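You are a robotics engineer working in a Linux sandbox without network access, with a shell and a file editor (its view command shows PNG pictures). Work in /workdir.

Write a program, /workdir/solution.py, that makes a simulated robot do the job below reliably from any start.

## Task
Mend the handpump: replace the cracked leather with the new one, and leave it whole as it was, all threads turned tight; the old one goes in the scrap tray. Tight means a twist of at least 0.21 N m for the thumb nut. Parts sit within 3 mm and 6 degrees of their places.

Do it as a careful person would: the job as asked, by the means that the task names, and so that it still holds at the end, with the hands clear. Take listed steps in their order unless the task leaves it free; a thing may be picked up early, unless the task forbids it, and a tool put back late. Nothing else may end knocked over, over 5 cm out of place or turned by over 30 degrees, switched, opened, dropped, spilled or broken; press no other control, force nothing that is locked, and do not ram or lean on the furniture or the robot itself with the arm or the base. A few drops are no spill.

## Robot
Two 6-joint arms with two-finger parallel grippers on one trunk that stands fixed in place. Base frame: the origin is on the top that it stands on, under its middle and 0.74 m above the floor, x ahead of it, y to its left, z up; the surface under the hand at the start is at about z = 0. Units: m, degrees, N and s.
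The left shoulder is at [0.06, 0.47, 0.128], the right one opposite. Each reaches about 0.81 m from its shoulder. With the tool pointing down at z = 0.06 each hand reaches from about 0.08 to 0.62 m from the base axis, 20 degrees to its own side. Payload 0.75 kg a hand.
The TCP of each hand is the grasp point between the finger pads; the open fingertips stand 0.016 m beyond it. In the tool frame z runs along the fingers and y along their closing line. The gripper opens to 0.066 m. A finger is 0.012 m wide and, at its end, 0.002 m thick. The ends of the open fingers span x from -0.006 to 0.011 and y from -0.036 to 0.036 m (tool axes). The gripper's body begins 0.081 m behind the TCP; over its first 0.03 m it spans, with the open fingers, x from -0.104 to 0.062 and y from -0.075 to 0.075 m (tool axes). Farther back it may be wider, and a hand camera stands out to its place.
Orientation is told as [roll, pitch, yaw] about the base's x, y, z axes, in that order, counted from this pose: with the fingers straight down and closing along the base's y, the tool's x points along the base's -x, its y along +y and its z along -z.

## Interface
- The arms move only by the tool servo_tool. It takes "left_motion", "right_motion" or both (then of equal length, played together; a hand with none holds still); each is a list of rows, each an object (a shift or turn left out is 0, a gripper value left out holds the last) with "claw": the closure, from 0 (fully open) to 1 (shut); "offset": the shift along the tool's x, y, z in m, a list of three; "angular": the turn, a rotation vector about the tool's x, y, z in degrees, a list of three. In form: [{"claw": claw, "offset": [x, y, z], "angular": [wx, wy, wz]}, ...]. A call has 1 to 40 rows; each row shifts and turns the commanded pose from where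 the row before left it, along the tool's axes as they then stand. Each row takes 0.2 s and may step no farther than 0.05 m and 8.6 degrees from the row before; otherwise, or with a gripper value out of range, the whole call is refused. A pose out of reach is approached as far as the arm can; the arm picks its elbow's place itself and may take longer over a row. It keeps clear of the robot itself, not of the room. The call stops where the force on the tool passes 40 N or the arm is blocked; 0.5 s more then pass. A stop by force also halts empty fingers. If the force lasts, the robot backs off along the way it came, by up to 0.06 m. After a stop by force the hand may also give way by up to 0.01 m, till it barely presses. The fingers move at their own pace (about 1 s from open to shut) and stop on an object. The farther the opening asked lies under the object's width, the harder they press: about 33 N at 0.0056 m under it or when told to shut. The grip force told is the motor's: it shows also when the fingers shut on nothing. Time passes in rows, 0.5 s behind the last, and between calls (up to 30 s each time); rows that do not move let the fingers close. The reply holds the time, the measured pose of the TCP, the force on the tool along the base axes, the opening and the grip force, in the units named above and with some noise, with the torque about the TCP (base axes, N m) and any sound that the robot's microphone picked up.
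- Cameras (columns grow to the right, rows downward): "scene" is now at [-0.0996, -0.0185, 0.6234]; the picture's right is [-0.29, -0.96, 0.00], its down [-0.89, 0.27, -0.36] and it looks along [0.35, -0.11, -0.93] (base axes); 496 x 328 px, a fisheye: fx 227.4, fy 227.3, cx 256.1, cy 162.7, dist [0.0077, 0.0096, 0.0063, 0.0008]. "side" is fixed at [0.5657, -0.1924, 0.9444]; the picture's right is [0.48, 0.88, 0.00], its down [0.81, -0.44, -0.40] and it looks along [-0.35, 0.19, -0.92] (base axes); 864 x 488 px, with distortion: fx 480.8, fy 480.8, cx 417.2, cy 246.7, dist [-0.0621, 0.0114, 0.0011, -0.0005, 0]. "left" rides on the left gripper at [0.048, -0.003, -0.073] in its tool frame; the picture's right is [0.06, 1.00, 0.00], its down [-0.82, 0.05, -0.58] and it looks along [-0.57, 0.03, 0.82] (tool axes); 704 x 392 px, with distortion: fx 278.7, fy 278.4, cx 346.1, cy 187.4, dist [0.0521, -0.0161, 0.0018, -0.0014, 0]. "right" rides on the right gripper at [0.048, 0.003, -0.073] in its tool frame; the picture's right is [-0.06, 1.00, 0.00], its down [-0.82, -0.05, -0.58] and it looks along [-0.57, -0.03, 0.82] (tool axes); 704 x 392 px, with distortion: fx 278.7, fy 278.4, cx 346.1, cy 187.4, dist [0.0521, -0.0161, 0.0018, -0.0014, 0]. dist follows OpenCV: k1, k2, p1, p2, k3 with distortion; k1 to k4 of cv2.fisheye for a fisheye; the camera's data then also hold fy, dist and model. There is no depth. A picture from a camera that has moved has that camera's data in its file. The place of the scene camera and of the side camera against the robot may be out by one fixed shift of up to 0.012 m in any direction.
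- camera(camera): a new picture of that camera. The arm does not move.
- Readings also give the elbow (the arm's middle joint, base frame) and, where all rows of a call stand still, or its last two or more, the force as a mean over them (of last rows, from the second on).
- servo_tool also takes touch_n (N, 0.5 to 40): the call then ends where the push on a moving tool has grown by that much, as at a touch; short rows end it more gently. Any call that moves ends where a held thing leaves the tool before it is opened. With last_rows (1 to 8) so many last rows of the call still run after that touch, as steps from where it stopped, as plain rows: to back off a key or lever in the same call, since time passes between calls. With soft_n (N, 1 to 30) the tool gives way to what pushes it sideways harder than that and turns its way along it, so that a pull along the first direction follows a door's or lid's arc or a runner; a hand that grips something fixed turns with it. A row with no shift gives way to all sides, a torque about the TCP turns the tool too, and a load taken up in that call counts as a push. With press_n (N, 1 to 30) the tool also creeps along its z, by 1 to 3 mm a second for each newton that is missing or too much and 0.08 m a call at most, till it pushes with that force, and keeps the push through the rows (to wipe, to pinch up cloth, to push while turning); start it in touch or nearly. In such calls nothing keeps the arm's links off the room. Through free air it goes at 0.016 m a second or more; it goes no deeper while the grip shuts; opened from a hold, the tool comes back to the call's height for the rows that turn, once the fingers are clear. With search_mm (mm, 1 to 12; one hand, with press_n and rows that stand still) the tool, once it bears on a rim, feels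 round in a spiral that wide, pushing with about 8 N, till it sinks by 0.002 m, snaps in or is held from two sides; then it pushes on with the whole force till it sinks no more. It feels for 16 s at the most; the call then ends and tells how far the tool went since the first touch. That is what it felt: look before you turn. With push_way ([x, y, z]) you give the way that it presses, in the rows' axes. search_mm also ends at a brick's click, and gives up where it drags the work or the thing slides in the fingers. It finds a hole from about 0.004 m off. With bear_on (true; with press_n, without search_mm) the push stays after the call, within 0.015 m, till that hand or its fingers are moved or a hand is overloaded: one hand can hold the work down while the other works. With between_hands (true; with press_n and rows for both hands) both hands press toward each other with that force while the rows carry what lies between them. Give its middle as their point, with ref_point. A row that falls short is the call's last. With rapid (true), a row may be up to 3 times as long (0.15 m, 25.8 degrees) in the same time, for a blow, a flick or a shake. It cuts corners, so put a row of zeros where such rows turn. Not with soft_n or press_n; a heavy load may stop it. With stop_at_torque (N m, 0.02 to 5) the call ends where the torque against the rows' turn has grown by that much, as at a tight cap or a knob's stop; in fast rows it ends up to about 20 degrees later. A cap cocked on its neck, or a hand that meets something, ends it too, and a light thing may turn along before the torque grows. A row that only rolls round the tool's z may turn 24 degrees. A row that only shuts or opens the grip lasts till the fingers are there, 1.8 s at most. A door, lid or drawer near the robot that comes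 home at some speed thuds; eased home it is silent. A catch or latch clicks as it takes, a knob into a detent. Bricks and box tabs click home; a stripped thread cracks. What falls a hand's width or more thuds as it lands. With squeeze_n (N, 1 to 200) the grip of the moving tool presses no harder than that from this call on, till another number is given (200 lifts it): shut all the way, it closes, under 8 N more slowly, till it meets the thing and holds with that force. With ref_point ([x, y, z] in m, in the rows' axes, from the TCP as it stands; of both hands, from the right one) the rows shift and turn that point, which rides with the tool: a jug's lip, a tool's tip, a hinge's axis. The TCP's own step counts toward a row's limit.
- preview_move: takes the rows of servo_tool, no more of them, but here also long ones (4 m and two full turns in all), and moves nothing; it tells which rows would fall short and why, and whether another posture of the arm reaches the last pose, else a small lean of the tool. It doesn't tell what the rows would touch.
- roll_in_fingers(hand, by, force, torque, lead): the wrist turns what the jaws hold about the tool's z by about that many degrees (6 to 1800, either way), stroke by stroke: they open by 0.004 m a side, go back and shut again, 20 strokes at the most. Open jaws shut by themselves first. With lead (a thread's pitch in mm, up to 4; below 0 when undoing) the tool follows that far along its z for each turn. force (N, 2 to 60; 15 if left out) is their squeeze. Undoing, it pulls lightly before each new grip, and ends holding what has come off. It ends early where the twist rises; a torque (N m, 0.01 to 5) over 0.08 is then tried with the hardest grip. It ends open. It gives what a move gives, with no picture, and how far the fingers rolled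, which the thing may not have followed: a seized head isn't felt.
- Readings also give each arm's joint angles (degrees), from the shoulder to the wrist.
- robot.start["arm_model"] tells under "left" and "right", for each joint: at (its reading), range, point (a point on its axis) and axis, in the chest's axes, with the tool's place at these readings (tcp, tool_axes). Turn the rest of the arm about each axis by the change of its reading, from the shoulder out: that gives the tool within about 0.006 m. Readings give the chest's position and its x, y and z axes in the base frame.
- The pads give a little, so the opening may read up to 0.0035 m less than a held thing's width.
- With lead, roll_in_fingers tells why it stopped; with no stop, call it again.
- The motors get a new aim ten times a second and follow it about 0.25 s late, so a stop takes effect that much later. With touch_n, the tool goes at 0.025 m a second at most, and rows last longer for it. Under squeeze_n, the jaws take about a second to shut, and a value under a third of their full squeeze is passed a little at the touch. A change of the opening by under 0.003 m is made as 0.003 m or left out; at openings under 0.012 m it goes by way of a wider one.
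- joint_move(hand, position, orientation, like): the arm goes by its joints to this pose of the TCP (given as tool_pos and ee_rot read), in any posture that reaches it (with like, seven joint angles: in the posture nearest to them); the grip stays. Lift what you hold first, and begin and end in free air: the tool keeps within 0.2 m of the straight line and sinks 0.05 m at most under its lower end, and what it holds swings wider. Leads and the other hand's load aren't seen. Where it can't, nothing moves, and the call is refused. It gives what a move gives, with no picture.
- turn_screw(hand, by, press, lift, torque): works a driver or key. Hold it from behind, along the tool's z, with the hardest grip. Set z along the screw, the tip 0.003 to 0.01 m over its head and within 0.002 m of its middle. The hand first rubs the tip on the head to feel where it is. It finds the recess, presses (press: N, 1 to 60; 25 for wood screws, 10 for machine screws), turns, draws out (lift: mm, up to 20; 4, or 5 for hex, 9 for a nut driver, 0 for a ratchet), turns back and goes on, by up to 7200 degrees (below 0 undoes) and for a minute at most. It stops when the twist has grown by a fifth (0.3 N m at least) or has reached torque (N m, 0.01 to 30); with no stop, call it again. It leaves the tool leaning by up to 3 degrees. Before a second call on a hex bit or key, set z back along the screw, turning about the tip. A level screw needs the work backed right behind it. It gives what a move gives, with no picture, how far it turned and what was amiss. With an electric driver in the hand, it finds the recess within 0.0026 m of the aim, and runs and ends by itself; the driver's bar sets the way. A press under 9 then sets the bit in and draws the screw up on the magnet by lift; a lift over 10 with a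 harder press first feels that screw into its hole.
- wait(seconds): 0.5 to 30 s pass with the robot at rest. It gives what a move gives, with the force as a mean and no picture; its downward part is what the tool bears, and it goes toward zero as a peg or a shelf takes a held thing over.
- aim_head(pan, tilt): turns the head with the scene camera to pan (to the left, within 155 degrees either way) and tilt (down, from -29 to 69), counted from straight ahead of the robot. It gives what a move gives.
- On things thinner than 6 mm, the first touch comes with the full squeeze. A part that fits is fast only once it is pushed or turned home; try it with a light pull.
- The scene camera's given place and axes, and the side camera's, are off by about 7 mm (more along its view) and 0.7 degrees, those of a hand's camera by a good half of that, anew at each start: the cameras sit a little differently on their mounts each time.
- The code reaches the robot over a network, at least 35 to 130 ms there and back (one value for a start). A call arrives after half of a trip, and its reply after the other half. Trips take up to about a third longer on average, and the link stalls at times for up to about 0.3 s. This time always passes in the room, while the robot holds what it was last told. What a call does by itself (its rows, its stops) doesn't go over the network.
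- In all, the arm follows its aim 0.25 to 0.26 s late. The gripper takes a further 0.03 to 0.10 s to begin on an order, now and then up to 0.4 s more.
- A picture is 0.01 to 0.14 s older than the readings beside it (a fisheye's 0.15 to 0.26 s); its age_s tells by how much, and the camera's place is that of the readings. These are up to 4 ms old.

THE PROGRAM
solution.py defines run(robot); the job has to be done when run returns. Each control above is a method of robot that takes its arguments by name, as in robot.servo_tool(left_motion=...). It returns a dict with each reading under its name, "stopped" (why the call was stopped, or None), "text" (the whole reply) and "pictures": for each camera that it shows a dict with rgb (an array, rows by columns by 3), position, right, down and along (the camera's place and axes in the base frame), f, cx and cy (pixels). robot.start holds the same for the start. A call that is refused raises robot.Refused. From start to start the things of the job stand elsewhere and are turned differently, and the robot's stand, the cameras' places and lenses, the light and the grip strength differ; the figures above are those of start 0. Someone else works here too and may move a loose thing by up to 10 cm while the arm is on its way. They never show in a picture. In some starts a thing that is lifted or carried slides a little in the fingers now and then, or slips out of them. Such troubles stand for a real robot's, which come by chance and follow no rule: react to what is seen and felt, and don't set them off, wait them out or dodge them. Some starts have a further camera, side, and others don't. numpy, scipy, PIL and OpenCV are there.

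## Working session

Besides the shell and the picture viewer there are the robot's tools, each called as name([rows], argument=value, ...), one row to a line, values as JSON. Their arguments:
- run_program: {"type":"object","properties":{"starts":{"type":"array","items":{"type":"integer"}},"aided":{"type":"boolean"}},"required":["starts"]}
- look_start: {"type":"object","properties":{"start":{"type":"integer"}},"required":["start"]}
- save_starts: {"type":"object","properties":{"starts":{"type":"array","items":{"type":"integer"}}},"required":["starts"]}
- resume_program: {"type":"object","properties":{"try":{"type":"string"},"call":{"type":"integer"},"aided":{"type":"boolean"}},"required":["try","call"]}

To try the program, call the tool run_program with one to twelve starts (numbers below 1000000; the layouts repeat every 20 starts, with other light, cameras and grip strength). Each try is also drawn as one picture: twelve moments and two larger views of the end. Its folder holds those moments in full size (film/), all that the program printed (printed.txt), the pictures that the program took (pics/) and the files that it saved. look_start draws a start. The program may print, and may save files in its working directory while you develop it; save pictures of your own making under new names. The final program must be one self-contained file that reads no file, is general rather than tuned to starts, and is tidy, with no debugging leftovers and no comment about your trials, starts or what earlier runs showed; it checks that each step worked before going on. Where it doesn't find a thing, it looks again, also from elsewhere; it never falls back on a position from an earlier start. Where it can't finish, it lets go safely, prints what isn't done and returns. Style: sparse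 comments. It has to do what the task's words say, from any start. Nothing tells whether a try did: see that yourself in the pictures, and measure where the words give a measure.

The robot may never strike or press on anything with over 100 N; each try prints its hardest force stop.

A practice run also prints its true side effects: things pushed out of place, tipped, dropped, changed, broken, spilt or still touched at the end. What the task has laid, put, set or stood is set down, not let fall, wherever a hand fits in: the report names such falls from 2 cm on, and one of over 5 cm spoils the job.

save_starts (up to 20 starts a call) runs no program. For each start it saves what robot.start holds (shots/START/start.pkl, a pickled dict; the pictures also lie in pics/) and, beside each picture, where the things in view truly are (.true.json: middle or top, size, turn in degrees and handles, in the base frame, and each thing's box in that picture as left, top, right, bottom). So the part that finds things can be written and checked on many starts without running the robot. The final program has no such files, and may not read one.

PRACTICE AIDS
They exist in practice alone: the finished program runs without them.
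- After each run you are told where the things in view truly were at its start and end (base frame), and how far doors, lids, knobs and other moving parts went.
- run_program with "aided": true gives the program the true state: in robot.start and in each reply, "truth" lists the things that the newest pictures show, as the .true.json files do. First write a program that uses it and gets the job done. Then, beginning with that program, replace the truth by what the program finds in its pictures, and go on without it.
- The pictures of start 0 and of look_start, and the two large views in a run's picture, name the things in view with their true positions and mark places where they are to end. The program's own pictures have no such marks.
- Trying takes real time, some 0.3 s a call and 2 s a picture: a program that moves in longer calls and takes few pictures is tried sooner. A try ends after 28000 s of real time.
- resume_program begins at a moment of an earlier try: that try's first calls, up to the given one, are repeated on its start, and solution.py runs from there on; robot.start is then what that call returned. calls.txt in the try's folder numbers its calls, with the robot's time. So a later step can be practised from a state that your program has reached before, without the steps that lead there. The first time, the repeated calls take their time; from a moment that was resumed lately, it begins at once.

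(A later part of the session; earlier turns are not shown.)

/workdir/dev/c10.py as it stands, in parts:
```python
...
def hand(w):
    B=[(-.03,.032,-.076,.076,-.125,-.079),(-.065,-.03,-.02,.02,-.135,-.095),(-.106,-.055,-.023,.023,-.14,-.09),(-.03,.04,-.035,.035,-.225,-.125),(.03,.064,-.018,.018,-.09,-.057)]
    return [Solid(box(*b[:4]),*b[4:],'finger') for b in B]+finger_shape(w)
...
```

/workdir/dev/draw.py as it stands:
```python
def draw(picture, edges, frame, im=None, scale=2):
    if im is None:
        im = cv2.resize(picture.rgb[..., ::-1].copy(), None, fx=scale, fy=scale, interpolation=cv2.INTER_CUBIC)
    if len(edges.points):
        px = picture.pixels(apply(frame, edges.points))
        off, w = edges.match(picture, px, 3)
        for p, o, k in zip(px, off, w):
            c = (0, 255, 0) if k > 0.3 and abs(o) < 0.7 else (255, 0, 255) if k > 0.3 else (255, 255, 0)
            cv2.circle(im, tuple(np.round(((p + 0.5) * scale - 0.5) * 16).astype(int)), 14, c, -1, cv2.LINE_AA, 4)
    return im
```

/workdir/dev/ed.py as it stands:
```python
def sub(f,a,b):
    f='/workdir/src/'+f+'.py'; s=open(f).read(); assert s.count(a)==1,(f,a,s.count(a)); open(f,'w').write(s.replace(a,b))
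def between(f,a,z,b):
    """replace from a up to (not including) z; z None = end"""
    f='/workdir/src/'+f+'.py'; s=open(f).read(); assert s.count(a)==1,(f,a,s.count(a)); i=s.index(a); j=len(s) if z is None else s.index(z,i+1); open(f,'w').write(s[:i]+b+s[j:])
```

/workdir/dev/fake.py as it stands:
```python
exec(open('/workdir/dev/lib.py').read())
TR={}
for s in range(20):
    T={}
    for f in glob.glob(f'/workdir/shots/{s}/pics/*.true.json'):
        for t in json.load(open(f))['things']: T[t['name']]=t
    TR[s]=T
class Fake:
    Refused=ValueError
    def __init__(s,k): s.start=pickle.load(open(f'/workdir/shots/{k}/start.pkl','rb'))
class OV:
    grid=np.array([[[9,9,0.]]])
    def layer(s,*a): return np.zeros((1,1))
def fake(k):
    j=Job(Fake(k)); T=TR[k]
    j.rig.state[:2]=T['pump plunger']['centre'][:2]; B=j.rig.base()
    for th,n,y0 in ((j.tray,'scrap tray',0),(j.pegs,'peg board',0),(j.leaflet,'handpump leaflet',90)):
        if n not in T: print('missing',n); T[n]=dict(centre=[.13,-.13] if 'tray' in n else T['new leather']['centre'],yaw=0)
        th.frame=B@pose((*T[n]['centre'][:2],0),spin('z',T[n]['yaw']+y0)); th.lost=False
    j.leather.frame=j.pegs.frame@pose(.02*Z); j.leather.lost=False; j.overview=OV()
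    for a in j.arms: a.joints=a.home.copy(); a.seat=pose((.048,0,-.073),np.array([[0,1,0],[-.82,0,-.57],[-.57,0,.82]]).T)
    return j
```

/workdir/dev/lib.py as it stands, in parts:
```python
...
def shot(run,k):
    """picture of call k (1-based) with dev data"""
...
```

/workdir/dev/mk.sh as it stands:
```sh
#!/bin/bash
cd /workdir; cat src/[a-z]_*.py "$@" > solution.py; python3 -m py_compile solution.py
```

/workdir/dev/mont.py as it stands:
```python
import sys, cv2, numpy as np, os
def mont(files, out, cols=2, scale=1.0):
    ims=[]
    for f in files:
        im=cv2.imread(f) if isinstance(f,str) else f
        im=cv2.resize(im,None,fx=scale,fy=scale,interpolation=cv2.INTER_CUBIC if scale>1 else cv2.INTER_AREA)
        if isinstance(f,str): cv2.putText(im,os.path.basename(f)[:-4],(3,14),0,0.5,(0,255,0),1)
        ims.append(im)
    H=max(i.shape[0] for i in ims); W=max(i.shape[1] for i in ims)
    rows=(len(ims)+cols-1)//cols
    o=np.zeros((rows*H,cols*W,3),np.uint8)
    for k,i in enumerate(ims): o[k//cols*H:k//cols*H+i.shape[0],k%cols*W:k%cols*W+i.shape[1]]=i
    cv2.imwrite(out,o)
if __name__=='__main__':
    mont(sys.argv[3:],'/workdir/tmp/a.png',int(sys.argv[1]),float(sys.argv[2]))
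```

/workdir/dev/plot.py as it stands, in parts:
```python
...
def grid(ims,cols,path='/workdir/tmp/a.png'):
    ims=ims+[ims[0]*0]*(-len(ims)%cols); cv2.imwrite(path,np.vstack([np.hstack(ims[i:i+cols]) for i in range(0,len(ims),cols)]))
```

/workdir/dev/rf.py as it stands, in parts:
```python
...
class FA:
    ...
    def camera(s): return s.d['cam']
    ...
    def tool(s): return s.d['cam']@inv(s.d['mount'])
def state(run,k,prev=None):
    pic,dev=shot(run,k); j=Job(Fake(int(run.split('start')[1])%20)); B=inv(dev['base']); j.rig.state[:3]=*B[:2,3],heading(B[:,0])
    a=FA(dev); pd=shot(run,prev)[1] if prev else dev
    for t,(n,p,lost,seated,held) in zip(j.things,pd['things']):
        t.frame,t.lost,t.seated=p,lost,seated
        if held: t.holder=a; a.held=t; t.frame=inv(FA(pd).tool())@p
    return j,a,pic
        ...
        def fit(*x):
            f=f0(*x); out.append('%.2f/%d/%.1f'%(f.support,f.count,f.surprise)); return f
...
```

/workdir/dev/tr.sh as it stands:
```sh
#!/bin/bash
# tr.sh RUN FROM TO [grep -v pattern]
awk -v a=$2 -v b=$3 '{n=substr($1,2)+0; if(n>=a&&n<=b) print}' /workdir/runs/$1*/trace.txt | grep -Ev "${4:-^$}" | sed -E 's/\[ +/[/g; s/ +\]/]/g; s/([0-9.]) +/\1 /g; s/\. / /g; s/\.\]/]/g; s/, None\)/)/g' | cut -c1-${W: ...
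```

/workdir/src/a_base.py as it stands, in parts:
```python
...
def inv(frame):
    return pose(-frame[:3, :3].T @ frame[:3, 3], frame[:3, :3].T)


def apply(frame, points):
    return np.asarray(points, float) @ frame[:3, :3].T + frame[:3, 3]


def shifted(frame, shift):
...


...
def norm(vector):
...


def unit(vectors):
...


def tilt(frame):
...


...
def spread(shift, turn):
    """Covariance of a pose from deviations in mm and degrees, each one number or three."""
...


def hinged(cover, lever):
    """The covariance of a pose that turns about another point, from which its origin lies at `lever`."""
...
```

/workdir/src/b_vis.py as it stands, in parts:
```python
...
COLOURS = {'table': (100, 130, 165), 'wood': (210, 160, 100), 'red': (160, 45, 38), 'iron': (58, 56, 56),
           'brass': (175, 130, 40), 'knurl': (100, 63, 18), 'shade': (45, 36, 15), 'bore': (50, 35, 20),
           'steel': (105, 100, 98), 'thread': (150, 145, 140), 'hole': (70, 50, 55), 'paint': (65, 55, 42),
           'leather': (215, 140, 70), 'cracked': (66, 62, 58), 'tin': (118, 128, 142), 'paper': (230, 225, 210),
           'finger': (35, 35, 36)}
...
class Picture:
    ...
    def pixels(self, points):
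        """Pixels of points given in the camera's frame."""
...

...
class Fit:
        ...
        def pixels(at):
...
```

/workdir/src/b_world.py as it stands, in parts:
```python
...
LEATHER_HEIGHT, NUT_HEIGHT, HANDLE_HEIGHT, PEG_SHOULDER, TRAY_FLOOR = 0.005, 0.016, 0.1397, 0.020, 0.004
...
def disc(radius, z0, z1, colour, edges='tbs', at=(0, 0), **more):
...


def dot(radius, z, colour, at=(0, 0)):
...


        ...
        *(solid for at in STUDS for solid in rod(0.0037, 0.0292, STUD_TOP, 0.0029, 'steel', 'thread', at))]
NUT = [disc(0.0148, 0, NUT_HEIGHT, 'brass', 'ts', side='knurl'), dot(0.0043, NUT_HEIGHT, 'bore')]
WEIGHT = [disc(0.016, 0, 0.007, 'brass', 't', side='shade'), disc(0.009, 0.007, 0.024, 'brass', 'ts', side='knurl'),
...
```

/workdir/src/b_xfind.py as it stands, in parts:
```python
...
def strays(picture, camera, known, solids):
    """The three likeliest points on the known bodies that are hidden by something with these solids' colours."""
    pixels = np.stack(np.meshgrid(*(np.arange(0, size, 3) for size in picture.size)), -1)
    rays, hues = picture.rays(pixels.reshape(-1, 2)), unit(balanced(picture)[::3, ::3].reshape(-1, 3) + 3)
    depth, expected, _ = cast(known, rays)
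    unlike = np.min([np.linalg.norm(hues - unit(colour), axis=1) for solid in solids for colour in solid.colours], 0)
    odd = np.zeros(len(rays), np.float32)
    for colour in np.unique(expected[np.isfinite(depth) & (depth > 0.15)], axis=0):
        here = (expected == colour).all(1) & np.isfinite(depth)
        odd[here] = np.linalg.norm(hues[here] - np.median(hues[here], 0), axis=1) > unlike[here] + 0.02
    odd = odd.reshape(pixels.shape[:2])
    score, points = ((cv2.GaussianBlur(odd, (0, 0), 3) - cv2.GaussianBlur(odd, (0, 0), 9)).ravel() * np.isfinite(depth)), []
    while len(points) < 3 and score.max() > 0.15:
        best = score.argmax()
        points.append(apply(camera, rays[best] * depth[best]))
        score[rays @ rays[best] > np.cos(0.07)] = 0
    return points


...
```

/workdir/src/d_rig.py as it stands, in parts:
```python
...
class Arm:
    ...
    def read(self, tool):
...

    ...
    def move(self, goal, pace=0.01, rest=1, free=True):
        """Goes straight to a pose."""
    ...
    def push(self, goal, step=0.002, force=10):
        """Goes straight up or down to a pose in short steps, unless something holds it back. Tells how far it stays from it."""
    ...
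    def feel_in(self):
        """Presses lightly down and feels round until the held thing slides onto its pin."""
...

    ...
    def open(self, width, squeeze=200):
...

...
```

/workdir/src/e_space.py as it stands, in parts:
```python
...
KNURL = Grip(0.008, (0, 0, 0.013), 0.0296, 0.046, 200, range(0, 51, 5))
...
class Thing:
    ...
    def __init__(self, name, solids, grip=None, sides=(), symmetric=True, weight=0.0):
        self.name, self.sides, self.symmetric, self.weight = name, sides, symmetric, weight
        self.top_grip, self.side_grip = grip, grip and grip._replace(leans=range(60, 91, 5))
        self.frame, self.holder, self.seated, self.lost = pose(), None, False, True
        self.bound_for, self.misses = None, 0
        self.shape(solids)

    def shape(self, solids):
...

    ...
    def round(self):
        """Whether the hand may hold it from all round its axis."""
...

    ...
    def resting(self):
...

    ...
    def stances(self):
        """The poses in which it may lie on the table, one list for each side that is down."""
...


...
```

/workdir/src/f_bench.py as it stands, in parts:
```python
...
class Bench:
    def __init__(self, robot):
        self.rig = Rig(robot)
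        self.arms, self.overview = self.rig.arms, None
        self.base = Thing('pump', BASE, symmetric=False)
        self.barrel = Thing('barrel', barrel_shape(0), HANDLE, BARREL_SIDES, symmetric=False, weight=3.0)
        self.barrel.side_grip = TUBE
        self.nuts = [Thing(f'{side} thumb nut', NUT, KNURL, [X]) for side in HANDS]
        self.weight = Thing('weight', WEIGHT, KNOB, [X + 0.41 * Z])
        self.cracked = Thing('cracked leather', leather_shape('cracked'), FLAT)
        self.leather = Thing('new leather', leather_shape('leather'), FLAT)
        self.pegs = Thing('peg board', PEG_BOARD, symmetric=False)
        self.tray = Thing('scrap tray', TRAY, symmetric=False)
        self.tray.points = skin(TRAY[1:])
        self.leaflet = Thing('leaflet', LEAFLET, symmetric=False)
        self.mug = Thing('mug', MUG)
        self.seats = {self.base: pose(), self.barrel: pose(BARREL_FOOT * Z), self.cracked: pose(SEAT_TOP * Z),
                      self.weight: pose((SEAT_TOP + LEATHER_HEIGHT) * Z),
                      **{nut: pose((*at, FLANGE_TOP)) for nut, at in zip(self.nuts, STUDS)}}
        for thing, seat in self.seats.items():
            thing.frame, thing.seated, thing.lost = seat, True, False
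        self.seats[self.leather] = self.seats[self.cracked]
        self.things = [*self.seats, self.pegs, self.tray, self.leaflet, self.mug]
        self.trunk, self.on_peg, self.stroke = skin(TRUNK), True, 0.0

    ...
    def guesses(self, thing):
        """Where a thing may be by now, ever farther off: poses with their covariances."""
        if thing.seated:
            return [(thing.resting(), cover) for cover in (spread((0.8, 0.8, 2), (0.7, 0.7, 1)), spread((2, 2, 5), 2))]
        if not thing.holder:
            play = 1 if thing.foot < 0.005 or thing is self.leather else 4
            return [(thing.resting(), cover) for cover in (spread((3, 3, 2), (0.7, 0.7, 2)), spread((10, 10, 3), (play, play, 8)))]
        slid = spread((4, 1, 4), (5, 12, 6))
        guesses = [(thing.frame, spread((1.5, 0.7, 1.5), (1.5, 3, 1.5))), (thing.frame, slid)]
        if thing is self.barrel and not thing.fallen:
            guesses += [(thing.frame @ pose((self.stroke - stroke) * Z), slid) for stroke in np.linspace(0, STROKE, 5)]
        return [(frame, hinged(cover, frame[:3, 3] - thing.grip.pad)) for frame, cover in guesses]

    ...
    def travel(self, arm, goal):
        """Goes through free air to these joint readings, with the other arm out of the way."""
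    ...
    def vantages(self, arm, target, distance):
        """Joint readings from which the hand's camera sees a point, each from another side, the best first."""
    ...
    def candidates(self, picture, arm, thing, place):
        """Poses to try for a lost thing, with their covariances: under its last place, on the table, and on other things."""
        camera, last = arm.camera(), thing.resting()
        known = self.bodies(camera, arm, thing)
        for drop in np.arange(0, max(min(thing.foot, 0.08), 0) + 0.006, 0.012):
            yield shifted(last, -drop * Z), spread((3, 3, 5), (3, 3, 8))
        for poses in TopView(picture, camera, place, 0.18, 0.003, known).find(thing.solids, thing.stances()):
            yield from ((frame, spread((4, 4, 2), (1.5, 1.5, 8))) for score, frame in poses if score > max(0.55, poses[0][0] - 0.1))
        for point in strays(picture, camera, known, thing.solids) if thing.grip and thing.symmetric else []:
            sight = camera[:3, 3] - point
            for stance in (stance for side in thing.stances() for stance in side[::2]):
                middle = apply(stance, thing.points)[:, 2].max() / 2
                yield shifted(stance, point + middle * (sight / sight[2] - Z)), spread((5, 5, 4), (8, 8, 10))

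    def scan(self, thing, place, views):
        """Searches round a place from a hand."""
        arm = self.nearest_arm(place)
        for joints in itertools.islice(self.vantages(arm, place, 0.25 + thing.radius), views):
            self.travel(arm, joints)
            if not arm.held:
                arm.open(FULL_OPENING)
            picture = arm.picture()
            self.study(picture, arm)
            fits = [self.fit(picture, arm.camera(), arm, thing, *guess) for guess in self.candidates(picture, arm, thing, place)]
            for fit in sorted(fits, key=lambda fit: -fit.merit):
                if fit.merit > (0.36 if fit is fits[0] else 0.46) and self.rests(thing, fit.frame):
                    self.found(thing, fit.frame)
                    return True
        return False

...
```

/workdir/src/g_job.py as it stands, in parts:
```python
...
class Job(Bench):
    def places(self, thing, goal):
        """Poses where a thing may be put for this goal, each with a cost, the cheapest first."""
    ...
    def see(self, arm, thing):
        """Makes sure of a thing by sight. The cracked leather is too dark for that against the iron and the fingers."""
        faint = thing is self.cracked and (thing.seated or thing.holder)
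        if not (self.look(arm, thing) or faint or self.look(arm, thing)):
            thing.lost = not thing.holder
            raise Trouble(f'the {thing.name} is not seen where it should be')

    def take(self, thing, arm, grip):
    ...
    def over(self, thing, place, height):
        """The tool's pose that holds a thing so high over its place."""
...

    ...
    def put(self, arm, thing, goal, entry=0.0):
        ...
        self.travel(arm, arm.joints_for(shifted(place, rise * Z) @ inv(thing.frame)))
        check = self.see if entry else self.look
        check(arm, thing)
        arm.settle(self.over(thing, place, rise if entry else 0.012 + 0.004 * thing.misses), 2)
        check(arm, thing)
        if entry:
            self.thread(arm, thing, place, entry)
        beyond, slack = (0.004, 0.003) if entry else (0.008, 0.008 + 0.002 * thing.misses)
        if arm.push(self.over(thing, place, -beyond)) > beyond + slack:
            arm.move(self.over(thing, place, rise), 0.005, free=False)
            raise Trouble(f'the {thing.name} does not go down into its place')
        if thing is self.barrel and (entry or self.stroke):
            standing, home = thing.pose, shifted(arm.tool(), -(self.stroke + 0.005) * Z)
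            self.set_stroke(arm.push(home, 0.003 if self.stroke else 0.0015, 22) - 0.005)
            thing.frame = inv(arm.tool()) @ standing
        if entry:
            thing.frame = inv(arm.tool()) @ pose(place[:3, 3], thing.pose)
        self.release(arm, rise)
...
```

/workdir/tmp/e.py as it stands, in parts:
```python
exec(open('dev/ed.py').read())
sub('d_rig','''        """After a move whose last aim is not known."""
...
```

```bash
cd /workdir; python3 - <<'E'
exec(open('/workdir/dev/lib.py').read())
ims=[]
for k in (1117,1266,1274,1297,1304,1349):
    pic,dev=shot('030_start120',k)
    u=pic.pixels(apply(inv(dev['cam']),[-0.194,0.053,0.012])).astype(int)
    r=45; im=pic.rgb[max(u[1]-r,0):u[1]+r,max(u[0]-r,0):u[0]+r,::-1]
    if im.size: ims.append(cv2.resize(im,(360,360),interpolation=cv2.INTER_CUBIC))
mont(ims,'/workdir/tmp/a.png',3,1.0)
E
```

```text
(no output)
```

View /workdir/tmp/a.png

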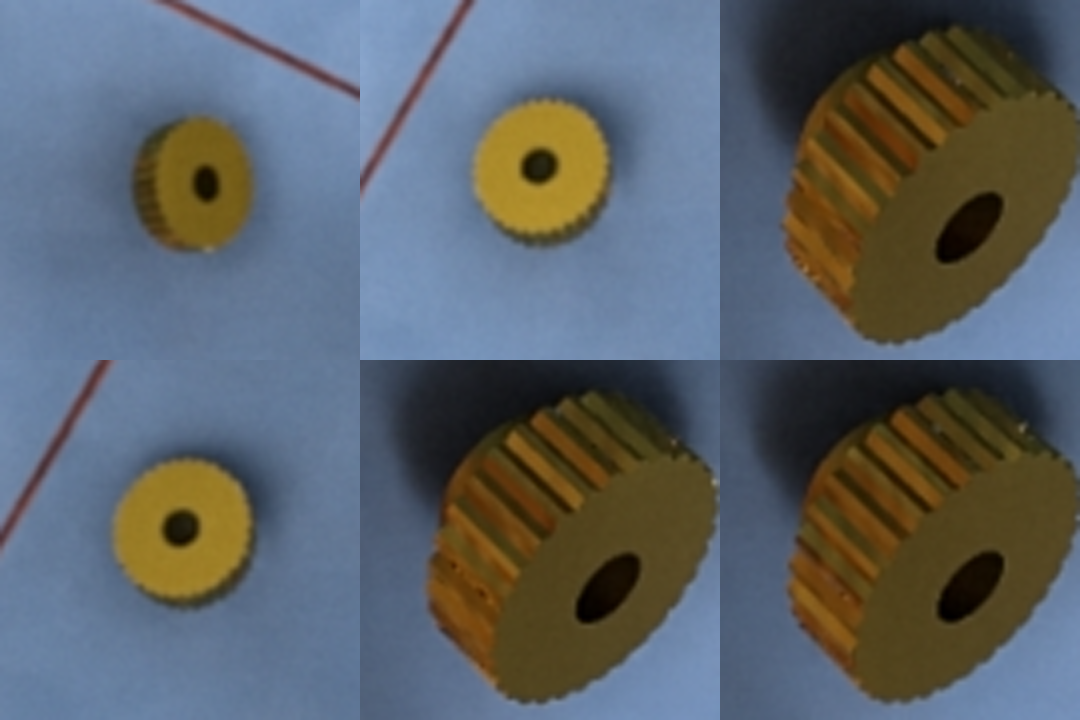

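```bash
cd /workdir; cp -r src src_bak5; cat > tmp/hub.py <<'E'
__name__='x'
exec(open('/workdir/dev/rf.py').read())
for h in (0.003,0.004,0.005,0.006):
  for r in (0.008,0.009,0.010,0.011):
    S=[disc(r,0,h,'shade','b',side='knurl'),disc(0.0148,h,NUT_HEIGHT,'brass','tbs',side='knurl'),dot(0.0043,NUT_HEIGHT,'bore')]
    out=[]
    for k in (1274,1304):
        j,a,pic=state('030_start120',k); t=j.nuts[1]; t.shape(S); t.sides=[X-1.11*Z]
        best=max((j.fit(pic,a.camera(),a,t,shifted(s,[-0.194,0.053,0]),spread((3,3,2),8)) for s in t.stances()[1][::2]),key=lambda f:f.merit)
        out.append('%.2f n%d tilt %.1f z %.1f'%(best.support,best.count,tilt(best.frame),1e3*apply(best.frame,0.008*Z)[2]))
    print(h,r,out)
E
dev/mk.sh; time python3 tmp/hub.py
```

```text
0.003 0.008 ['0.55 n60 tilt 41.9 z 12.4', '0.53 n58 tilt 42.0 z 12.6']
0.003 0.009 ['0.55 n60 tilt 41.9 z 12.4', '0.53 n58 tilt 41.9 z 12.5']
0.003 0.01 ['0.54 n60 tilt 41.9 z 12.4', '0.53 n57 tilt 41.9 z 12.5']
0.003 0.011 ['0.55 n61 tilt 41.8 z 12.4', '0.53 n58 tilt 42.0 z 12.6']
0.004 0.008 ['0.55 n61 tilt 41.8 z 12.3', '0.54 n60 tilt 41.8 z 12.4']
0.004 0.009 ['0.56 n62 tilt 41.8 z 12.2', '0.54 n59 tilt 41.8 z 12.4']
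0.004 0.01 ['0.56 n62 tilt 41.8 z 12.2', '0.54 n60 tilt 41.8 z 12.4']
0.004 0.011 ['0.56 n62 tilt 41.8 z 12.3', '0.53 n60 tilt 42.0 z 12.4']
0.005 0.008 ['0.57 n62 tilt 41.7 z 12.1', '0.55 n59 tilt 41.8 z 12.1']
0.005 0.009 ['0.56 n62 tilt 41.7 z 12.1', '0.56 n59 tilt 41.8 z 12.0']
0.005 0.01 ['0.56 n64 tilt 41.7 z 12.2', '0.55 n59 tilt 41.8 z 12.2']
0.005 0.011 ['0.55 n63 tilt 41.8 z 12.4', '0.54 n61 tilt 41.9 z 12.4']
0.006 0.008 ['0.61 n68 tilt 41.8 z 12.0', '0.60 n64 tilt 41.8 z 11.8']
0.006 0.009 ['0.62 n69 tilt 41.9 z 12.0', '0.62 n68 tilt 41.8 z 11.9']
0.006 0.01 ['0.60 n70 tilt 41.9 z 12.2', '0.59 n68 tilt 41.9 z 12.1']
0.006 0.011 ['0.58 n70 tilt 42.0 z 12.3', '0.58 n69 tilt 42.0 z 12.2']
real	1m30.502s
user	2m14.935s
sys	0m4.092s
```

```bash
cd /workdir; W=230 dev/tr.sh 030_start124 715 790 'learn|drive|open|twist' | cut -c1-230 | head -60
```

```text
#721 push h/lag/side/F -32.4/-2.4/0.5/-5 -28.0/-3.0/0.8/-6 -22.8/-2.8/0.1/-5 -19.6/-4.6/0.7/-6 -14.0/-4.0/0.3/-5 -8.5/-3.5/0.6/-5 -2.7/-2.7/1.4/-4 2.4/-2.6/0.6/-5
#722 fit barrel s0.68 n198 u0.5 d [-0.1 -0.2 0.1 0.2 -0 -0] at [163.9 325.8 34.5] tilt 0.5 T(142, 326, 37)
#722 put left barrel [0 0 30] 0.0262 t=1179
#729 fit barrel s0.64 n178 u2.5 d [0.2 1.5 -3.7 -0.6 0.1 0.3] at [-0.6 2.2 89.2] tilt 0.6 T(-21, 1, 89)1
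#729 fit barrel s0.64 n181 u1.0 d [0.2 1.5 -3.8 -0.6 0.2 0.3] at [-0.6 2.2 89.3] tilt 0.6 T(-21, 1, 89)1
#729 fit barrel s0.64 n181 u1.0 d [0.2 1.5 -3.8 -0.6 0.2 0.3] at [-0.6 2.2 89.3] tilt 0.6 T(-21, 1, 89)1
#729 fit barrel s0.64 n180 u3.4 d [0.2 1.5 -13.7 -0.6 0.2 0.3] at [-0.6 2.2 89.3] tilt 0.6 T(-21, 1, 89)1
#729 fit barrel s0.27 n73 u2.7 d [-16 27.5 -4.8 -9.4 -6.3 0.7] at [15.7 28.1 70.5] tilt 11.3 T(-21, 1, 89)1
#729 fit barrel s0.24 n67 u1.0 d [-13.6 -5.1 1.1 1.5 -4.9 -0.7] at [13.2 -4.4 54.4] tilt 5.1 T(-21, 1, 89)1
#729 fit barrel s0.16 n69 u1.0 d [-16.3 10.6 0.5 -3.4 -5.9 0.9] at [16 11.3 45.1] tilt 6.8 T(-21, 1, 89)1
#731 settle 2 [0.4 0.2 0.1 0.1 0.1 -0.2]
#732 fit barrel s0.63 n181 u0.2 d [-0.3 -0 0.1 0 -0.2 0] at [0.2 -0.5 84.3] tilt 0.3 T(-22, -1, 84)
#733 settle 1 [0.2 -0.1 0.4 -0.3 0.2 0.2]
#734 fit barrel s0.64 n182 u0.1 d [0.2 -0 -0 0 0.1 -0] at [-0.3 0.7 62.7] tilt 0.3 T(-22, 0, 62)
#735 settle 1 [0.6 0.1 0.2 -0.1 0.2 0.1]
#736 fit barrel s0.63 n181 u0.1 d [-0.1 0 -0 -0 -0 -0] at [0.1 -0.1 59] tilt 0.5 T(-22, 0, 59)1
#741 dip 5 left -1.2 at [-1.4 1.4 52] F[-4.5, 9.2, -8.5] T[-0.18, -0.05, -0.01] w14.4 g34
#752 push h/lag/side/F 24.1/0.2/0.5/1 21.7/-0.2/0.1/1 20.4/0.7/0.4/0 18.7/0.9/0.6/2 18.6/2.8/0.6/1 15.7/1.9/0.6/2 11.9/0.1/0.7/2 11.5/1.7/0.9/3 10.1/2.4/0.6/8 10.0/4.3/0.6/9 9.9/6.2/0.6/15
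#753 TROUBLE the barrel does not go down into its place
#753 TROUBLE the barrel does not go down into its place
#753 carry barrel [0 0 30] 0.0262 t=1233
#753 put left barrel [0 0 30] 0.0262 t=1233
#755 fit barrel s0.63 n181 u0.6 d [0.5 2.1 0.2 -0.8 0.2 0] at [-1.4 1.6 84.1] tilt 0.9 T(-22, 0, 83)1
#755 fit barrel s0.63 n176 u0.2 d [0.4 2.1 0.2 -0.8 0.2 0] at [-1.3 1.6 84.1] tilt 0.8 T(-22, 0, 83)1
#755 fit barrel s0.63 n176 u0.2 d [0.4 2.1 0.2 -0.8 0.2 0] at [-1.3 1.6 84.1] tilt 0.8 T(-22, 0, 83)1
#755 fit barrel s0.63 n174 u2.5 d [0.4 2.1 -9.8 -0.8 0.2 0] at [-1.3 1.6 84.1] tilt 0.8 T(-22, 0, 83)1
#755 fit barrel s0.25 n72 u2.0 d [-8 -17 -4.7 6.6 -3.3 -0.5] at [7.1 -17.4 69.1] tilt 7.3 T(-22, 0, 83)1
#755 fit barrel s0.25 n68 u1.0 d [-13.8 -8 -0.8 2.6 -5.4 -0.8] at [12.8 -8.4 55.1] tilt 5.9 T(-22, 0, 83)1
#755 fit barrel s0.20 n53 u0.8 d [-13.4 10.1 -0.3 -3.3 -4.7 0.6] at [12.4 9.7 44.5] tilt 5.6 T(-22, 0, 83)1
#756 settle 1 [-0.2 1.4 0.2 0 0.2 -0]
#757 fit barrel s0.61 n174 u0.1 d [-0.1 0 0.1 0 -0.1 -0] at [0.7 -1.4 84.3] tilt 0.2 T(-21, -2, 84)
#757 fit barrel s0.62 n174 u0.0 d [-0.2 0 0.1 0 -0.1 -0] at [0.7 -1.4 84.3] tilt 0.2 T(-21, -2, 84)
#757 fit barrel s0.62 n174 u0.0 d [-0.2 0 0.1 0 -0.1 -0] at [0.7 -1.4 84.3] tilt 0.2 T(-21, -2, 84)
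#757 fit barrel s0.60 n179 u2.5 d [-0.2 -0.1 -9.9 -0 -0.1 -0] at [0.7 -1.4 84.3] tilt 0.3 T(-21, -2, 84)
#757 fit barrel s0.25 n65 u2.3 d [-8.2 -15.8 -7.2 6 -3.4 -0.5] at [8.9 -17 72] tilt 7.0 T(-21, -2, 84)
#757 fit barrel s0.21 n56 u0.8 d [-14.3 4.4 -0.6 -1.5 -5.8 0.4] at [14.9 3 54.9] tilt 6.1 T(-21, -2, 84)
#757 fit barrel s0.22 n59 u1.1 d [-15 -13.5 0.1 4.3 -5.2 -0.8] at [15.8 -14.9 44.6] tilt 6.8 T(-21, -2, 84)
#758 settle 1 [0.2 0.6 1.1 0.1 0.1 -0.1]
#759 fit barrel s0.64 n180 u0.1 d [0.1 0 0.1 -0 0.1 0] at [-0.3 -0.6 62] tilt 0.1 T(-21, -1, 62)
#769 settle 10 [-0.4 0.4 -1.2 -0.3 0.1 -0.2]
#770 fit barrel s0.63 n177 u0.1 d [-0.1 -0.1 0.1 0 -0.1 -0] at [1 -0.1 60.2] tilt 0.4 T(-21, -1, 60)1
#776 dip 6 left -1.2 at [0.2 0.5 52] F[-2.9, 7.2, -4.6] T[-0.13, -0.08, 0.0] w14.4 g32
#785 push h/lag/side/F 26.0/2.0/0.9/2 22.1/0.2/0.5/-1 19.8/-0.1/0.6/2 15.8/-2.1/1.2/0 13.8/0.0/0.3/2 12.5/0.7/0.3/1 11.4/1.6/0.5/0 9.9/2.1/0.8/7 9.6/3.9/0.8/14
#786 TROUBLE the barrel does not go down into its place
#786 TROUBLE the barrel does not go down into its place
#786 carry barrel [0 0 30] 0.0262 t=1278
#786 put left barrel aside 0.0 t=1278
#790 fit barrel s0.64 n172 u0.4 d [-0.8 0.5 0.4 -0.2 -0.3 0] at [170 327.8 34.3] tilt 0.2 T(147, 327, 36)
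```

```bash
cd /workdir; python3 - <<'E'
import pickle
L=pickle.load(open('/workdir/runs/030_start124/log.pkl','rb'))
for k in list(range(736,756))+list(range(780,787)):
    n,kw,r=L[k-1]
    print(k,n,r.get('left_tool_pos'),r.get('left_ee_rot'),r.get('left_wrist_force'),[(t['name'][:12],t['centre'],t['foot_top_z'],t['tilt']) for t in r.get('truth',[]) if 'barrel' in t['name'] or 'plunger' in t['name']])
E
W=260 dev/tr.sh 030_start124 790 880 'learn|drive|open|twist|settle' | grep -v ' fit ' | head -20; sed -n '/def push/,/def twist/p' src/d_rig.py
```

```text
#807 push h/lag/side/F 28.0/1.4/0.5/-1 27.6/3.0/0.3/0 26.0/3.4/1.4/1 22.4/1.8/0.4/1 21.5/2.9/0.4/1 18.8/2.2/1.5/2 16.7/2.1/0.3/1 15.6/3.0/0.4/0 13.0/2.4/0.6/2 10.2/1.6/0.7/1 8.8/2.2/0.5/2 6.0/1.4/0.7/2 5.8/3.2/0.6/3 5.3/4.7/1.0/9 5.1/6.5/1.7/15
#808 found barrel [172.8 329 -2.7] tilt 0 T(147, 329, 0)
#812 plan [0 0 30] ('left', 'lean 0', array([0.,  0., 30]))
#812 take barrel left [2 0 147] t=1327
#831 push h/lag/side/F -30.1/-0.1/0.4/-6 -25.2/-0.2/0.4/-5 -21.1/-1.1/1.4/-5 -17.5/-2.5/0.9/-5 -11.4/-1.4/0.3/-6 -7.2/-2.2/0.3/-6 -0.9/-0.9/0.6/-6 3.8/-1.2/1.4/-6
#832 put left barrel [0 0 30] 0.0262 t=1350
#856 dip 9 left 2.6 at [-0.9 -0.9 55.8] F[-2.3, 7.0, 7.6] T[0.09, 0.04, -0.03] w15.8 g33
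#857 !! servo_tool the left tool went since the first touch: [-0.0001, 0.0, -0.0286] | stopped in row 2 (left hand): it sank and bears again, or is held from two sides; the commanded pose is now the measured one
#857 feel_in at [-0.2 -0 27.7] F[3.1, -3.8, 3.5] T[0.03, 0.07, -0.05] w14.4 g33
#859 push h/lag/side/F 1.1/1.4/0.7/8 -1.4/0.9/1.5/11
#863 push h/lag/side/F 5.1/1.6/0.3/14 4.9/2.9/0.4/18 4.8/4.3/0.4/9 4.6/5.6/0.1/23
#864 found barrel [0.1 0.2 30.1] tilt 0 seated T(-22, 1, 30)
#868 sight_barrel t=1417
#874 carry left thumb nut [0 64 150] 0.009000000000000015 t=1425
#874 plan [0 64 150] ('left', 'lean 0', array([0.,  64., 150]))
#874 take left thumb nut left [-0 0 21] t=1425
    def push(self, goal, step=0.002, force=10):
        """Goes straight up or down to a pose in short steps, unless something holds it back. Tells how far it stays from it."""
        left = goal[2, 3] - self.tool()[2, 3]
        way, left = np.sign(left), abs(left)
        short = left
        for _ in range(int(left / step) + 10):
            short = max(min(short, left) - step, left - 0.014)
            stop = self.move(shifted(goal, -way * short * Z), step / 2, rest=2, free=False)
            left = way * (goal[2, 3] - self.tool()[2, 3])
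            if stop or left < 0.0005 or -way * self.force > force:
                break
        return left

    def raised(self, goal, height):
        """The pose from which the shoulder alone brings the tool down by this height to the goal."""
        joints = self.joints_for(goal, self.joints)
        if joints is None:
            raise Trouble(f'the {self.hand} arm does not reach far enough')
        return self.frames(joints + SHOULDER * height / self.chain.jacobian(self.frames(joints))[2, 1])[6]

    def dip(self, level):
        """Sinks to a level by the shoulder alone, so that the other joints stay as they stick."""
        first = max(self.aim[1], self.holding_aim(self.joints)[1] + self.drag[1] - 0.3)
        for aim in first + 0.2 * np.arange(1, 14):
            stop = self.send([self.aim + SHOULDER * (aim - self.aim[1])], 2)
            if stop or self.force > 10 or self.tool()[2, 3] < level:
                break

    def feel_in(self):
        """Presses lightly down and feels round until the held thing slides onto its pin."""
        self.rig.call('servo_tool', **{self.hand + '_motion': [{}, {}]}, press_n=8, search_mm=4, push_way=(-self.tool()[2, :3]).tolist())
        self.restart()
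        self.check_grip()

    def rise(self, height, way=Z):
        """Goes straight up or out or, where the arm is too short for that, lifts by the shoulder."""
        top = self.joints_for(shifted(self.tool(), height * way), self.joints)
        if top is not None and self.chain.room(top) > 2:
            return self.move(shifted(self.tool(), height * way), 0.006, free=False)
        lift = SHOULDER * height / self.chain.jacobian(self.frames(self.joints))[2, 1]
        return self.follow([self.joints + lift * share for share in np.linspace(0.2, 1, 5)], free=False)

    def relax(self):
        self.follow([self.joints], free=False)

    def twist(self, angle, pace=20, **options):Traceback (most recent call last):
  File "<stdin>", line 5, in <module>
KeyError: 'foot_top_z'
```

```bash
cd /workdir; python3 - <<'E'
import pickle
L=pickle.load(open('/workdir/runs/030_start124/log.pkl','rb'))
for k in list(range(741,756))+list(range(780,787))+[850,856,857,859,863]:
    n,kw,r=L[k-1]
    print(k,n[:3],r.get('left_tool_pos'),r.get('left_ee_rot'),r.get('left_wrist_force'),r.get('left_grip_width'),[(t['centre'],t.get('foot_top_z'),t.get('tilt')) for t in r.get('truth',[]) if 'barrel' in t['name']])
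E
grep -h "dip\|does not go down" runs/028_*/trace.txt | grep -c . ; grep -l "barrel does not go down" runs/*/trace.txt
```

```text
741 ser [0.2715, 0.0498, 0.1982] [-3.0, 3.9, 0.7] [-4.5, 9.2, -8.5] 0.0144 [([0.253, 0.051, 0.112], [0.051, 0.173], 1)]
742 ser [0.2722, 0.0496, 0.1964] [-3.4, 3.7, 0.9] [4.7, -11.0, -1.8] 0.0144 [([0.254, 0.05, 0.11], [0.049, 0.17], 0)]
743 ser [0.2726, 0.0496, 0.194] [-3.5, 3.6, 0.9] [3.0, -6.0, -1.7] 0.0144 [([0.254, 0.05, 0.107], [0.047, 0.168], 0)]
744 ser [0.2725, 0.0492, 0.1927] [-3.6, 3.7, 0.9] [-0.4, 1.2, -2.9] 0.0144 [([0.254, 0.049, 0.106], [0.046, 0.166], 0)]
745 ser [0.273, 0.049, 0.191] [-3.7, 3.7, 0.9] [0.1, 0.1, -1.3] 0.0144 [([0.254, 0.049, 0.104], [0.044, 0.165], 0)]
746 ser [0.2731, 0.0491, 0.1909] [-3.7, 3.7, 0.9] [0.9, -2.3, -2.2] 0.0144 [([0.254, 0.049, 0.104], [0.044, 0.165], 0)]
747 ser [0.2729, 0.0489, 0.188] [-3.7, 3.7, 0.8] [2.3, -4.5, -1.0] 0.0144 [([0.254, 0.049, 0.101], [0.041, 0.162], 0)]
748 ser [0.2731, 0.0489, 0.1842] [-3.7, 3.7, 0.9] [3.4, -6.4, -0.9] 0.0144 [([0.254, 0.049, 0.097], [0.037, 0.158], 0)]
749 ser [0.2732, 0.0487, 0.1838] [-3.8, 3.7, 0.9] [1.4, -3.6, -0.4] 0.0144 [([0.254, 0.049, 0.097], [0.037, 0.158], 0)]
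750 ser [0.273, 0.0489, 0.1825] [-4.0, 3.6, 0.9] [3.9, -7.9, 4.8] 0.0144 [([0.254, 0.049, 0.096], [0.036, 0.156], 0)]
751 ser [0.2729, 0.0489, 0.1824] [-4.1, 3.5, 0.9] [0.6, -1.6, 6.0] 0.0144 [([0.254, 0.049, 0.096], [0.036, 0.156], 0)]
752 ser [0.2729, 0.0489, 0.1823] [-4.3, 3.5, 0.9] [0.3, -2.0, 11.7] 0.0144 [([0.254, 0.049, 0.096], [0.036, 0.156], 0)]
753 ser [0.2729, 0.0503, 0.231] [-4.0, 3.5, 0.3] [-4.4, 9.3, -8.3] 0.0144 [([0.254, 0.05, 0.144], [0.083, 0.205], 1)]
754 ser [0.272, 0.0494, 0.2307] [-3.5, 3.8, 0.3] [-5.1, 9.5, -9.2] 0.0144 [([0.253, 0.05, 0.144], [0.083, 0.206], 1)]
755 cam None None None None [([0.253, 0.05, 0.144], [0.083, 0.206], 1)]
780 ser [0.2736, 0.05, 0.189] [-4.4, 3.6, 0.8] [-0.9, 0.8, -3.0] 0.0144 [([0.255, 0.05, 0.102], [0.041, 0.162], 0)]
781 ser [0.2728, 0.0492, 0.187] [-4.4, 3.5, 0.7] [1.2, -1.6, -1.5] 0.0144 [([0.254, 0.05, 0.1], [0.039, 0.161], 0)]
782 ser [0.2727, 0.0497, 0.1857] [-4.3, 3.5, 1.1] [3.2, -6.4, -2.1] 0.0144 [([0.254, 0.05, 0.098], [0.038, 0.159], 0)]
783 ser [0.2729, 0.049, 0.1846] [-4.4, 3.5, 1.0] [-0.9, 2.6, -2.7] 0.0144 [([0.254, 0.049, 0.097], [0.037, 0.158], 0)]
784 ser [0.273, 0.0487, 0.1831] [-4.5, 3.4, 0.9] [2.2, -6.0, 3.7] 0.0144 [([0.254, 0.049, 0.096], [0.036, 0.156], 0)]
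785 ser [0.273, 0.0487, 0.1829] [-4.8, 3.4, 1.0] [3.4, -4.0, 11.0] 0.0144 [([0.254, 0.049, 0.096], [0.036, 0.156], 0)]
786 ser [0.2731, 0.05, 0.234] [-4.7, 3.3, 0.3] [-4.3, 8.2, -9.2] 0.0144 [([0.255, 0.05, 0.147], [0.087, 0.207], 0)]
850 ser [0.2701, 0.0482, 0.2076] [-2.8, 3.7, 1.0] [-3.1, 6.0, -7.6] 0.0158 [([0.252, 0.048, 0.117], [0.057, 0.178], 0)]
856 ser [0.2706, 0.0481, 0.2065] [-2.4, 3.9, 0.9] [-2.3, 7.0, 7.6] 0.0158 [([0.253, 0.048, 0.117], [0.056, 0.177], 0)]
857 ser [0.2705, 0.0481, 0.1782] [-2.1, 3.6, 1.1] [3.1, -3.8, 3.5] 0.0144 [([0.253, 0.05, 0.091], [0.029, 0.153], 1)]
859 ser [0.2702, 0.0504, 0.1752] [-2.7, 3.6, 1.2] [-3.7, 4.5, 7.8] 0.0144 [([0.253, 0.051, 0.09], [0.03, 0.151], 0)]
863 ser [0.2702, 0.0505, 0.1749] [-3.3, 3.5, 1.0] [0.8, -1.0, 19.8] 0.0144 [([0.253, 0.051, 0.09], [0.03, 0.15], 0)]
49
runs/010_start1/trace.txt
runs/028_start110/trace.txt
runs/030_start124/trace.txt
```

```bash
cd /workdir; cat > tmp/hub2.py <<'E'
__name__='x'
exec(open('/workdir/dev/rf.py').read())
import re
def model(e): return [disc(0.0083,0,0.006,'shade',''),disc(0.0148,0.006,NUT_HEIGHT,'brass',e,side='knurl'),dot(0.0043,NUT_HEIGHT,'bore')]
R={}
for run in ('028_start112','028_start115','028_start118'):
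    ks=sorted({(int(m[1]),m[2]) for m in re.finditer(r'#(\d+) +fit (left|right) thumb nut',open(f'/workdir/runs/{run}/trace.txt').read())})
    for k,side in ks[::4]:
        try: j,a,pic=state(run,k)
        except Exception as e: continue
        t=j.nuts[side=='right']; out=[]
        cover=j.guesses(t)[0][1]; fr=j.guesses(t)[0][0]
        for S in (NUT,model('ts'),model('tbs')):
            t.shape(S); f=j.fit(pic,a.camera(),a,t,fr,cover); p=a.tool()@f.frame if t.holder else f.frame
            out.append(np.r_[f.support,1e3*p[:3,3]])
        out=np.array(out); R.setdefault('held' if t.holder else 'seated' if t.seated else 'table',[]).append(np.r_[out[:,0],(out[1:,1:]-out[0,1:]).ravel(),out[:,3]])
np.set_printoptions(precision=2,suppress=True,linewidth=200)
for k,v in R.items(): v=np.array(v); print(k,len(v),'\n',v.mean(0),'\n',v.std(0))
E
time python3 tmp/hub2.py
```

```text
seated 42 
 [  0.69   0.7    0.59   0.    -0.01   0.     0.    -0.01  -0.   146.29 146.29 146.29] 
 [0.11 0.11 0.09 0.03 0.05 0.07 0.03 0.05 0.06 2.99 2.99 2.99]
table 9 
 [ 0.78  0.8   0.75 -0.05  0.04  0.11 -0.06 -0.03  0.02  0.5   0.62  0.52] 
 [0.1  0.09 0.11 0.06 0.1  0.19 0.08 0.07 0.17 0.52 0.62 0.52]
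held 10 
 [  0.64   0.65   0.61   0.02  -0.01  -0.07   0.03   0.03   0.06 123.89 123.82 123.94] 
 [ 0.06  0.06  0.08  0.08  0.06  0.13  0.13  0.15  0.19 73.7  73.74 73.72]
real	0m27.654s
user	0m45.873s
sys	0m1.007s
```

```bash
cd /workdir; python3 - <<'E'
exec(open('dev/ed.py').read())
sub('b_world',"NUT = [disc(0.0148, 0, NUT_HEIGHT, 'brass', 'ts', side='knurl'), dot(0.0043, NUT_HEIGHT, 'bore')]",
"NUT = [disc(0.0083, 0, 0.006, 'shade', ''), disc(0.0148, 0.006, NUT_HEIGHT, 'brass', 'ts', side='knurl'),\n       dot(0.0043, NUT_HEIGHT, 'bore')]")
sub('f_bench',"NUT, KNURL, [X])","NUT, KNURL, [X, X - 1.11 * Z])")
sub('b_xfind','''    unlike = np.min([np.linalg.norm(hues - unit(colour), axis=1) for solid in solids for colour in solid.colours], 0)
    odd = np.zeros(len(rays), np.float32)
    for colour in np.unique(expected[np.isfinite(depth) & (depth > 0.15)], axis=0):
        here = (expected == colour).all(1) & np.isfinite(depth)
''','''    own = {tuple(colour) for solid in solids for colour in solid.colours}
    unlike = np.min([np.linalg.norm(hues - unit(np.array(colour)), axis=1) for colour in own], 0)
    odd = np.zeros(len(rays), np.float32)
    for colour in set(map(tuple, expected[np.isfinite(depth) & (depth > 0.15)])) - own - {COLOURS['paper']}:
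        here = (expected == colour).all(1) & np.isfinite(depth)
''')
sub('f_bench','''            play = 1 if thing.foot < 0.005 or thing is self.leather else 4
            return [(thing.resting(), cover) for cover in (spread((3, 3, 2), (0.7, 0.7, 2)), spread((10, 10, 3), (play, play, 8)))]
''','''            play = 1 if (thing.foot < 0.005 and tilt(thing.frame) < 5) or thing is self.leather else 5
            return [(thing.resting(), cover) for cover in (spread((3, 3, 2), (0.7, 0.7, 2)), spread((10, 10, 3), (play, play, 8)))]
''')
sub('f_bench','''            yield from ((frame, spread((4, 4, 2), (1.5, 1.5, 8))) for score, frame in poses if score > max(0.55, poses[0][0] - 0.1))
''','''            for frame in (frame for score, frame in poses if score > max(0.55, poses[0][0] - 0.1)):
                play = 9 if tilt(frame) > 5 else 1.5
                yield frame, hinged(spread((4, 4, 2), (play, play, 8)), -frame[:3, :3] @ thing.points.mean(0))
''')
sub('f_bench','''        for joints in itertools.islice(self.vantages(arm, place, 0.25 + thing.radius), views):
            self.travel(arm, joints)
            if not arm.held:
''','''        vantages = collections.deque(self.vantages(arm, place, 0.25 + thing.radius))
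        vantages.rotate(-thing.mistakes)
        for joints in itertools.islice(vantages, views):
            self.travel(arm, joints)
            if not arm.held:
''')
sub('f_bench','"""Searches round a place from a hand."""','"""Searches round a place from a hand, beginning on another side each time the thing was mistaken."""')
sub('e_space',"self.bound_for, self.misses = None, 0","self.bound_for, self.misses, self.mistakes = None, 0, 0")
sub('g_job','''            thing.lost = not thing.holder
''','''            thing.lost = not thing.holder
            thing.mistakes += thing.lost
''')
sub('g_job','''        if arm.push(self.over(thing, place, -beyond)) > beyond + slack:
            arm.move(''','''        short = arm.push(self.over(thing, place, -beyond)) - beyond
        if thing is self.barrel and entry and short > slack:
            arm.feel_in()
            short = arm.push(self.over(thing, place, -beyond)) - beyond
        if short > slack:
            arm.move(''')
E
dev/mk.sh; cat > tmp/sc.py <<'E'
# sc.py RUN THING x y K... : offline scan
__name__='x'
exec(open('/workdir/dev/rf.py').read())
run,name=sys.argv[1:3]; place=np.array([float(sys.argv[3]),float(sys.argv[4]),0])/1e3
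for k in map(int,sys.argv[5:]):
    j,a,pic=state(run,k); t=[t for t in j.things if t.name.startswith(name)][0]; t.lost=True; t0=time.time()
    fits=[j.fit(pic,a.camera(),a,t,*g) for g in j.candidates(pic,a,t,place)]
    print(k,len(fits),'%.0fs'%(time.time()-t0),' | '.join('%.2f n%d %s z%.0f'%(f.merit,f.count,(1e3*f.frame[:3,3]).round().astype(int),np.degrees(np.arccos(f.frame[2,2]))) for f in sorted(fits,key=lambda f:-f.merit)[:3]))
E
python3 tmp/sc.py 030_start120 barrel -110 290 743 756 760 769 777 815 896 905;  python3 tmp/sc.py 030_start120 left -188 48 1092 1117;  python3 tmp/sc.py 030_start120 right -188 48 1266 1282 1297
```

```text
743 32 9s 0.71 n75 [-116  296   90] z116 | 0.61 n62 [-117  295   92] z116 | 0.44 n39 [-105  302   32] z90
756 32 9s 0.64 n84 [-116  296   90] z116 | 0.60 n79 [-117  295   93] z116 | 0.30 n38 [-90 297  33] z75
760 35 9s 0.67 n73 [-118  296   94] z116 | 0.58 n71 [-115  296   90] z115 | 0.32 n48 [-142  402   44] z82
769 31 9s 0.68 n85 [-116  296   90] z116 | 0.53 n70 [-116  296   92] z116 | 0.34 n35 [-114  295   89] z115
777 33 9s 0.71 n92 [-117  295   93] z116 | 0.66 n91 [-116  296   90] z115 | 0.27 n41 [-105  302   38] z94
815 25 8s 0.64 n91 [-119  297   95] z117 | 0.62 n97 [-116  296   91] z116 | 0.39 n60 [-89 293  27] z86
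896 34 9s 0.63 n66 [-119  295   94] z116 | 0.58 n68 [-117  296   90] z116 | 0.25 n26 [-97 292  40] z96
905 27 8s 0.70 n84 [-141  282   84] z112 | 0.69 n84 [-141  282   84] z112 | 0.40 n47 [-126  281   43] z97
1092 11 2s 0.93 n33 [-187   48   -2] z0 | 0.91 n32 [-188   48    0] z0 | 0.63 n24 [-190   48    8] z0
1117 10 2s 0.87 n31 [-189   50    5] z42 | 0.86 n31 [-189   50    6] z43 | 0.52 n19 [-195   55    0] z0
1266 12 2s 0.91 n34 [-189   50    6] z43 | 0.59 n23 [-196   56    0] z0 | 0.55 n22 [-188   55    5] z40
1282 10 2s 0.62 n24 [-196   56    0] z0 | 0.59 n23 [-196   56    0] z0 | 0.53 n22 [-188   55    6] z40
1297 10 2s 0.61 n24 [-196   56    0] z0 | 0.56 n23 [-196   56    0] z0 | 0.53 n21 [-197   48    6] z42
```

```bash
cd /workdir; python3 - <<'E'
exec(open('dev/ed.py').read())
between('b_xfind',"            poses = [(local[k].max()","            best[near] = 0",'''            poses = []
            for side, score in zip(stances, scores):
                local = score[:, near] * (best[near] > 0)
                tops = local.max(1)
                tops *= tops >= np.maximum(np.roll(tops, 1), np.roll(tops, -1))
                poses += [(tops[k], shifted(side[k], self.grid[near][local[k].argmax()])) for k in np.argsort(-tops)[:3]]
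            places.append(sorted(poses, key=lambda option: -option[0]))
''')
E
dev/mk.sh; python3 tmp/sc.py 030_start120 barrel -110 290 743 756 760 769 777 815 896 905;  python3 tmp/sc.py 030_start120 left -188 48 1092 1117;  python3 tmp/sc.py 030_start120 right -188 48 1266 1282 1297
```

```text
743 22 7s 0.71 n75 [-116  296   90] z116 | 0.44 n39 [-105  302   32] z90 | 0.42 n37 [-91 309  21] z66
756 22 7s 0.64 n84 [-116  296   90] z116 | 0.30 n38 [-90 297  33] z75 | 0.26 n33 [-97 303  36] z93
760 27 8s 0.58 n71 [-115  296   90] z115 | 0.32 n48 [-142  402   44] z82 | 0.30 n39 [-163  391   87] z113
769 22 7s 0.53 n70 [-116  296   92] z116 | 0.34 n35 [-114  295   89] z115 | 0.31 n36 [-90 298  32] z74
777 22 7s 0.71 n92 [-117  295   93] z116 | 0.27 n33 [-104  306   28] z71 | 0.22 n32 [-93 308  36] z93
815 16 6s 0.62 n97 [-116  296   91] z116 | 0.39 n60 [-89 293  27] z86 | 0.39 n68 [-109  297   79] z107
896 25 8s 0.63 n66 [-119  295   94] z116 | 0.21 n20 [-162  384   92] z116 | 0.20 n23 [-91 306  41] z80
905 20 7s 0.69 n84 [-141  282   84] z112 | 0.40 n47 [-126  281   43] z97 | 0.36 n53 [-124  296   24] z85
1092 11 2s 0.93 n33 [-187   48   -2] z0 | 0.91 n32 [-188   48    0] z0 | 0.63 n24 [-190   48    8] z0
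1117 10 2s 0.87 n31 [-189   50    5] z42 | 0.52 n19 [-195   55    0] z0 | 0.44 n16 [-188   59    6] z42
1266 12 2s 0.91 n34 [-189   50    6] z43 | 0.59 n23 [-196   56    0] z0 | 0.55 n22 [-188   55    5] z40
1282 10 2s 0.88 n34 [-189   50    5] z43 | 0.62 n24 [-196   56    0] z0 | 0.59 n23 [-196   56    0] z0
1297 10 2s 0.91 n35 [-189   50    5] z43 | 0.61 n24 [-196   56    0] z0 | 0.56 n23 [-196   56    0] z0
```

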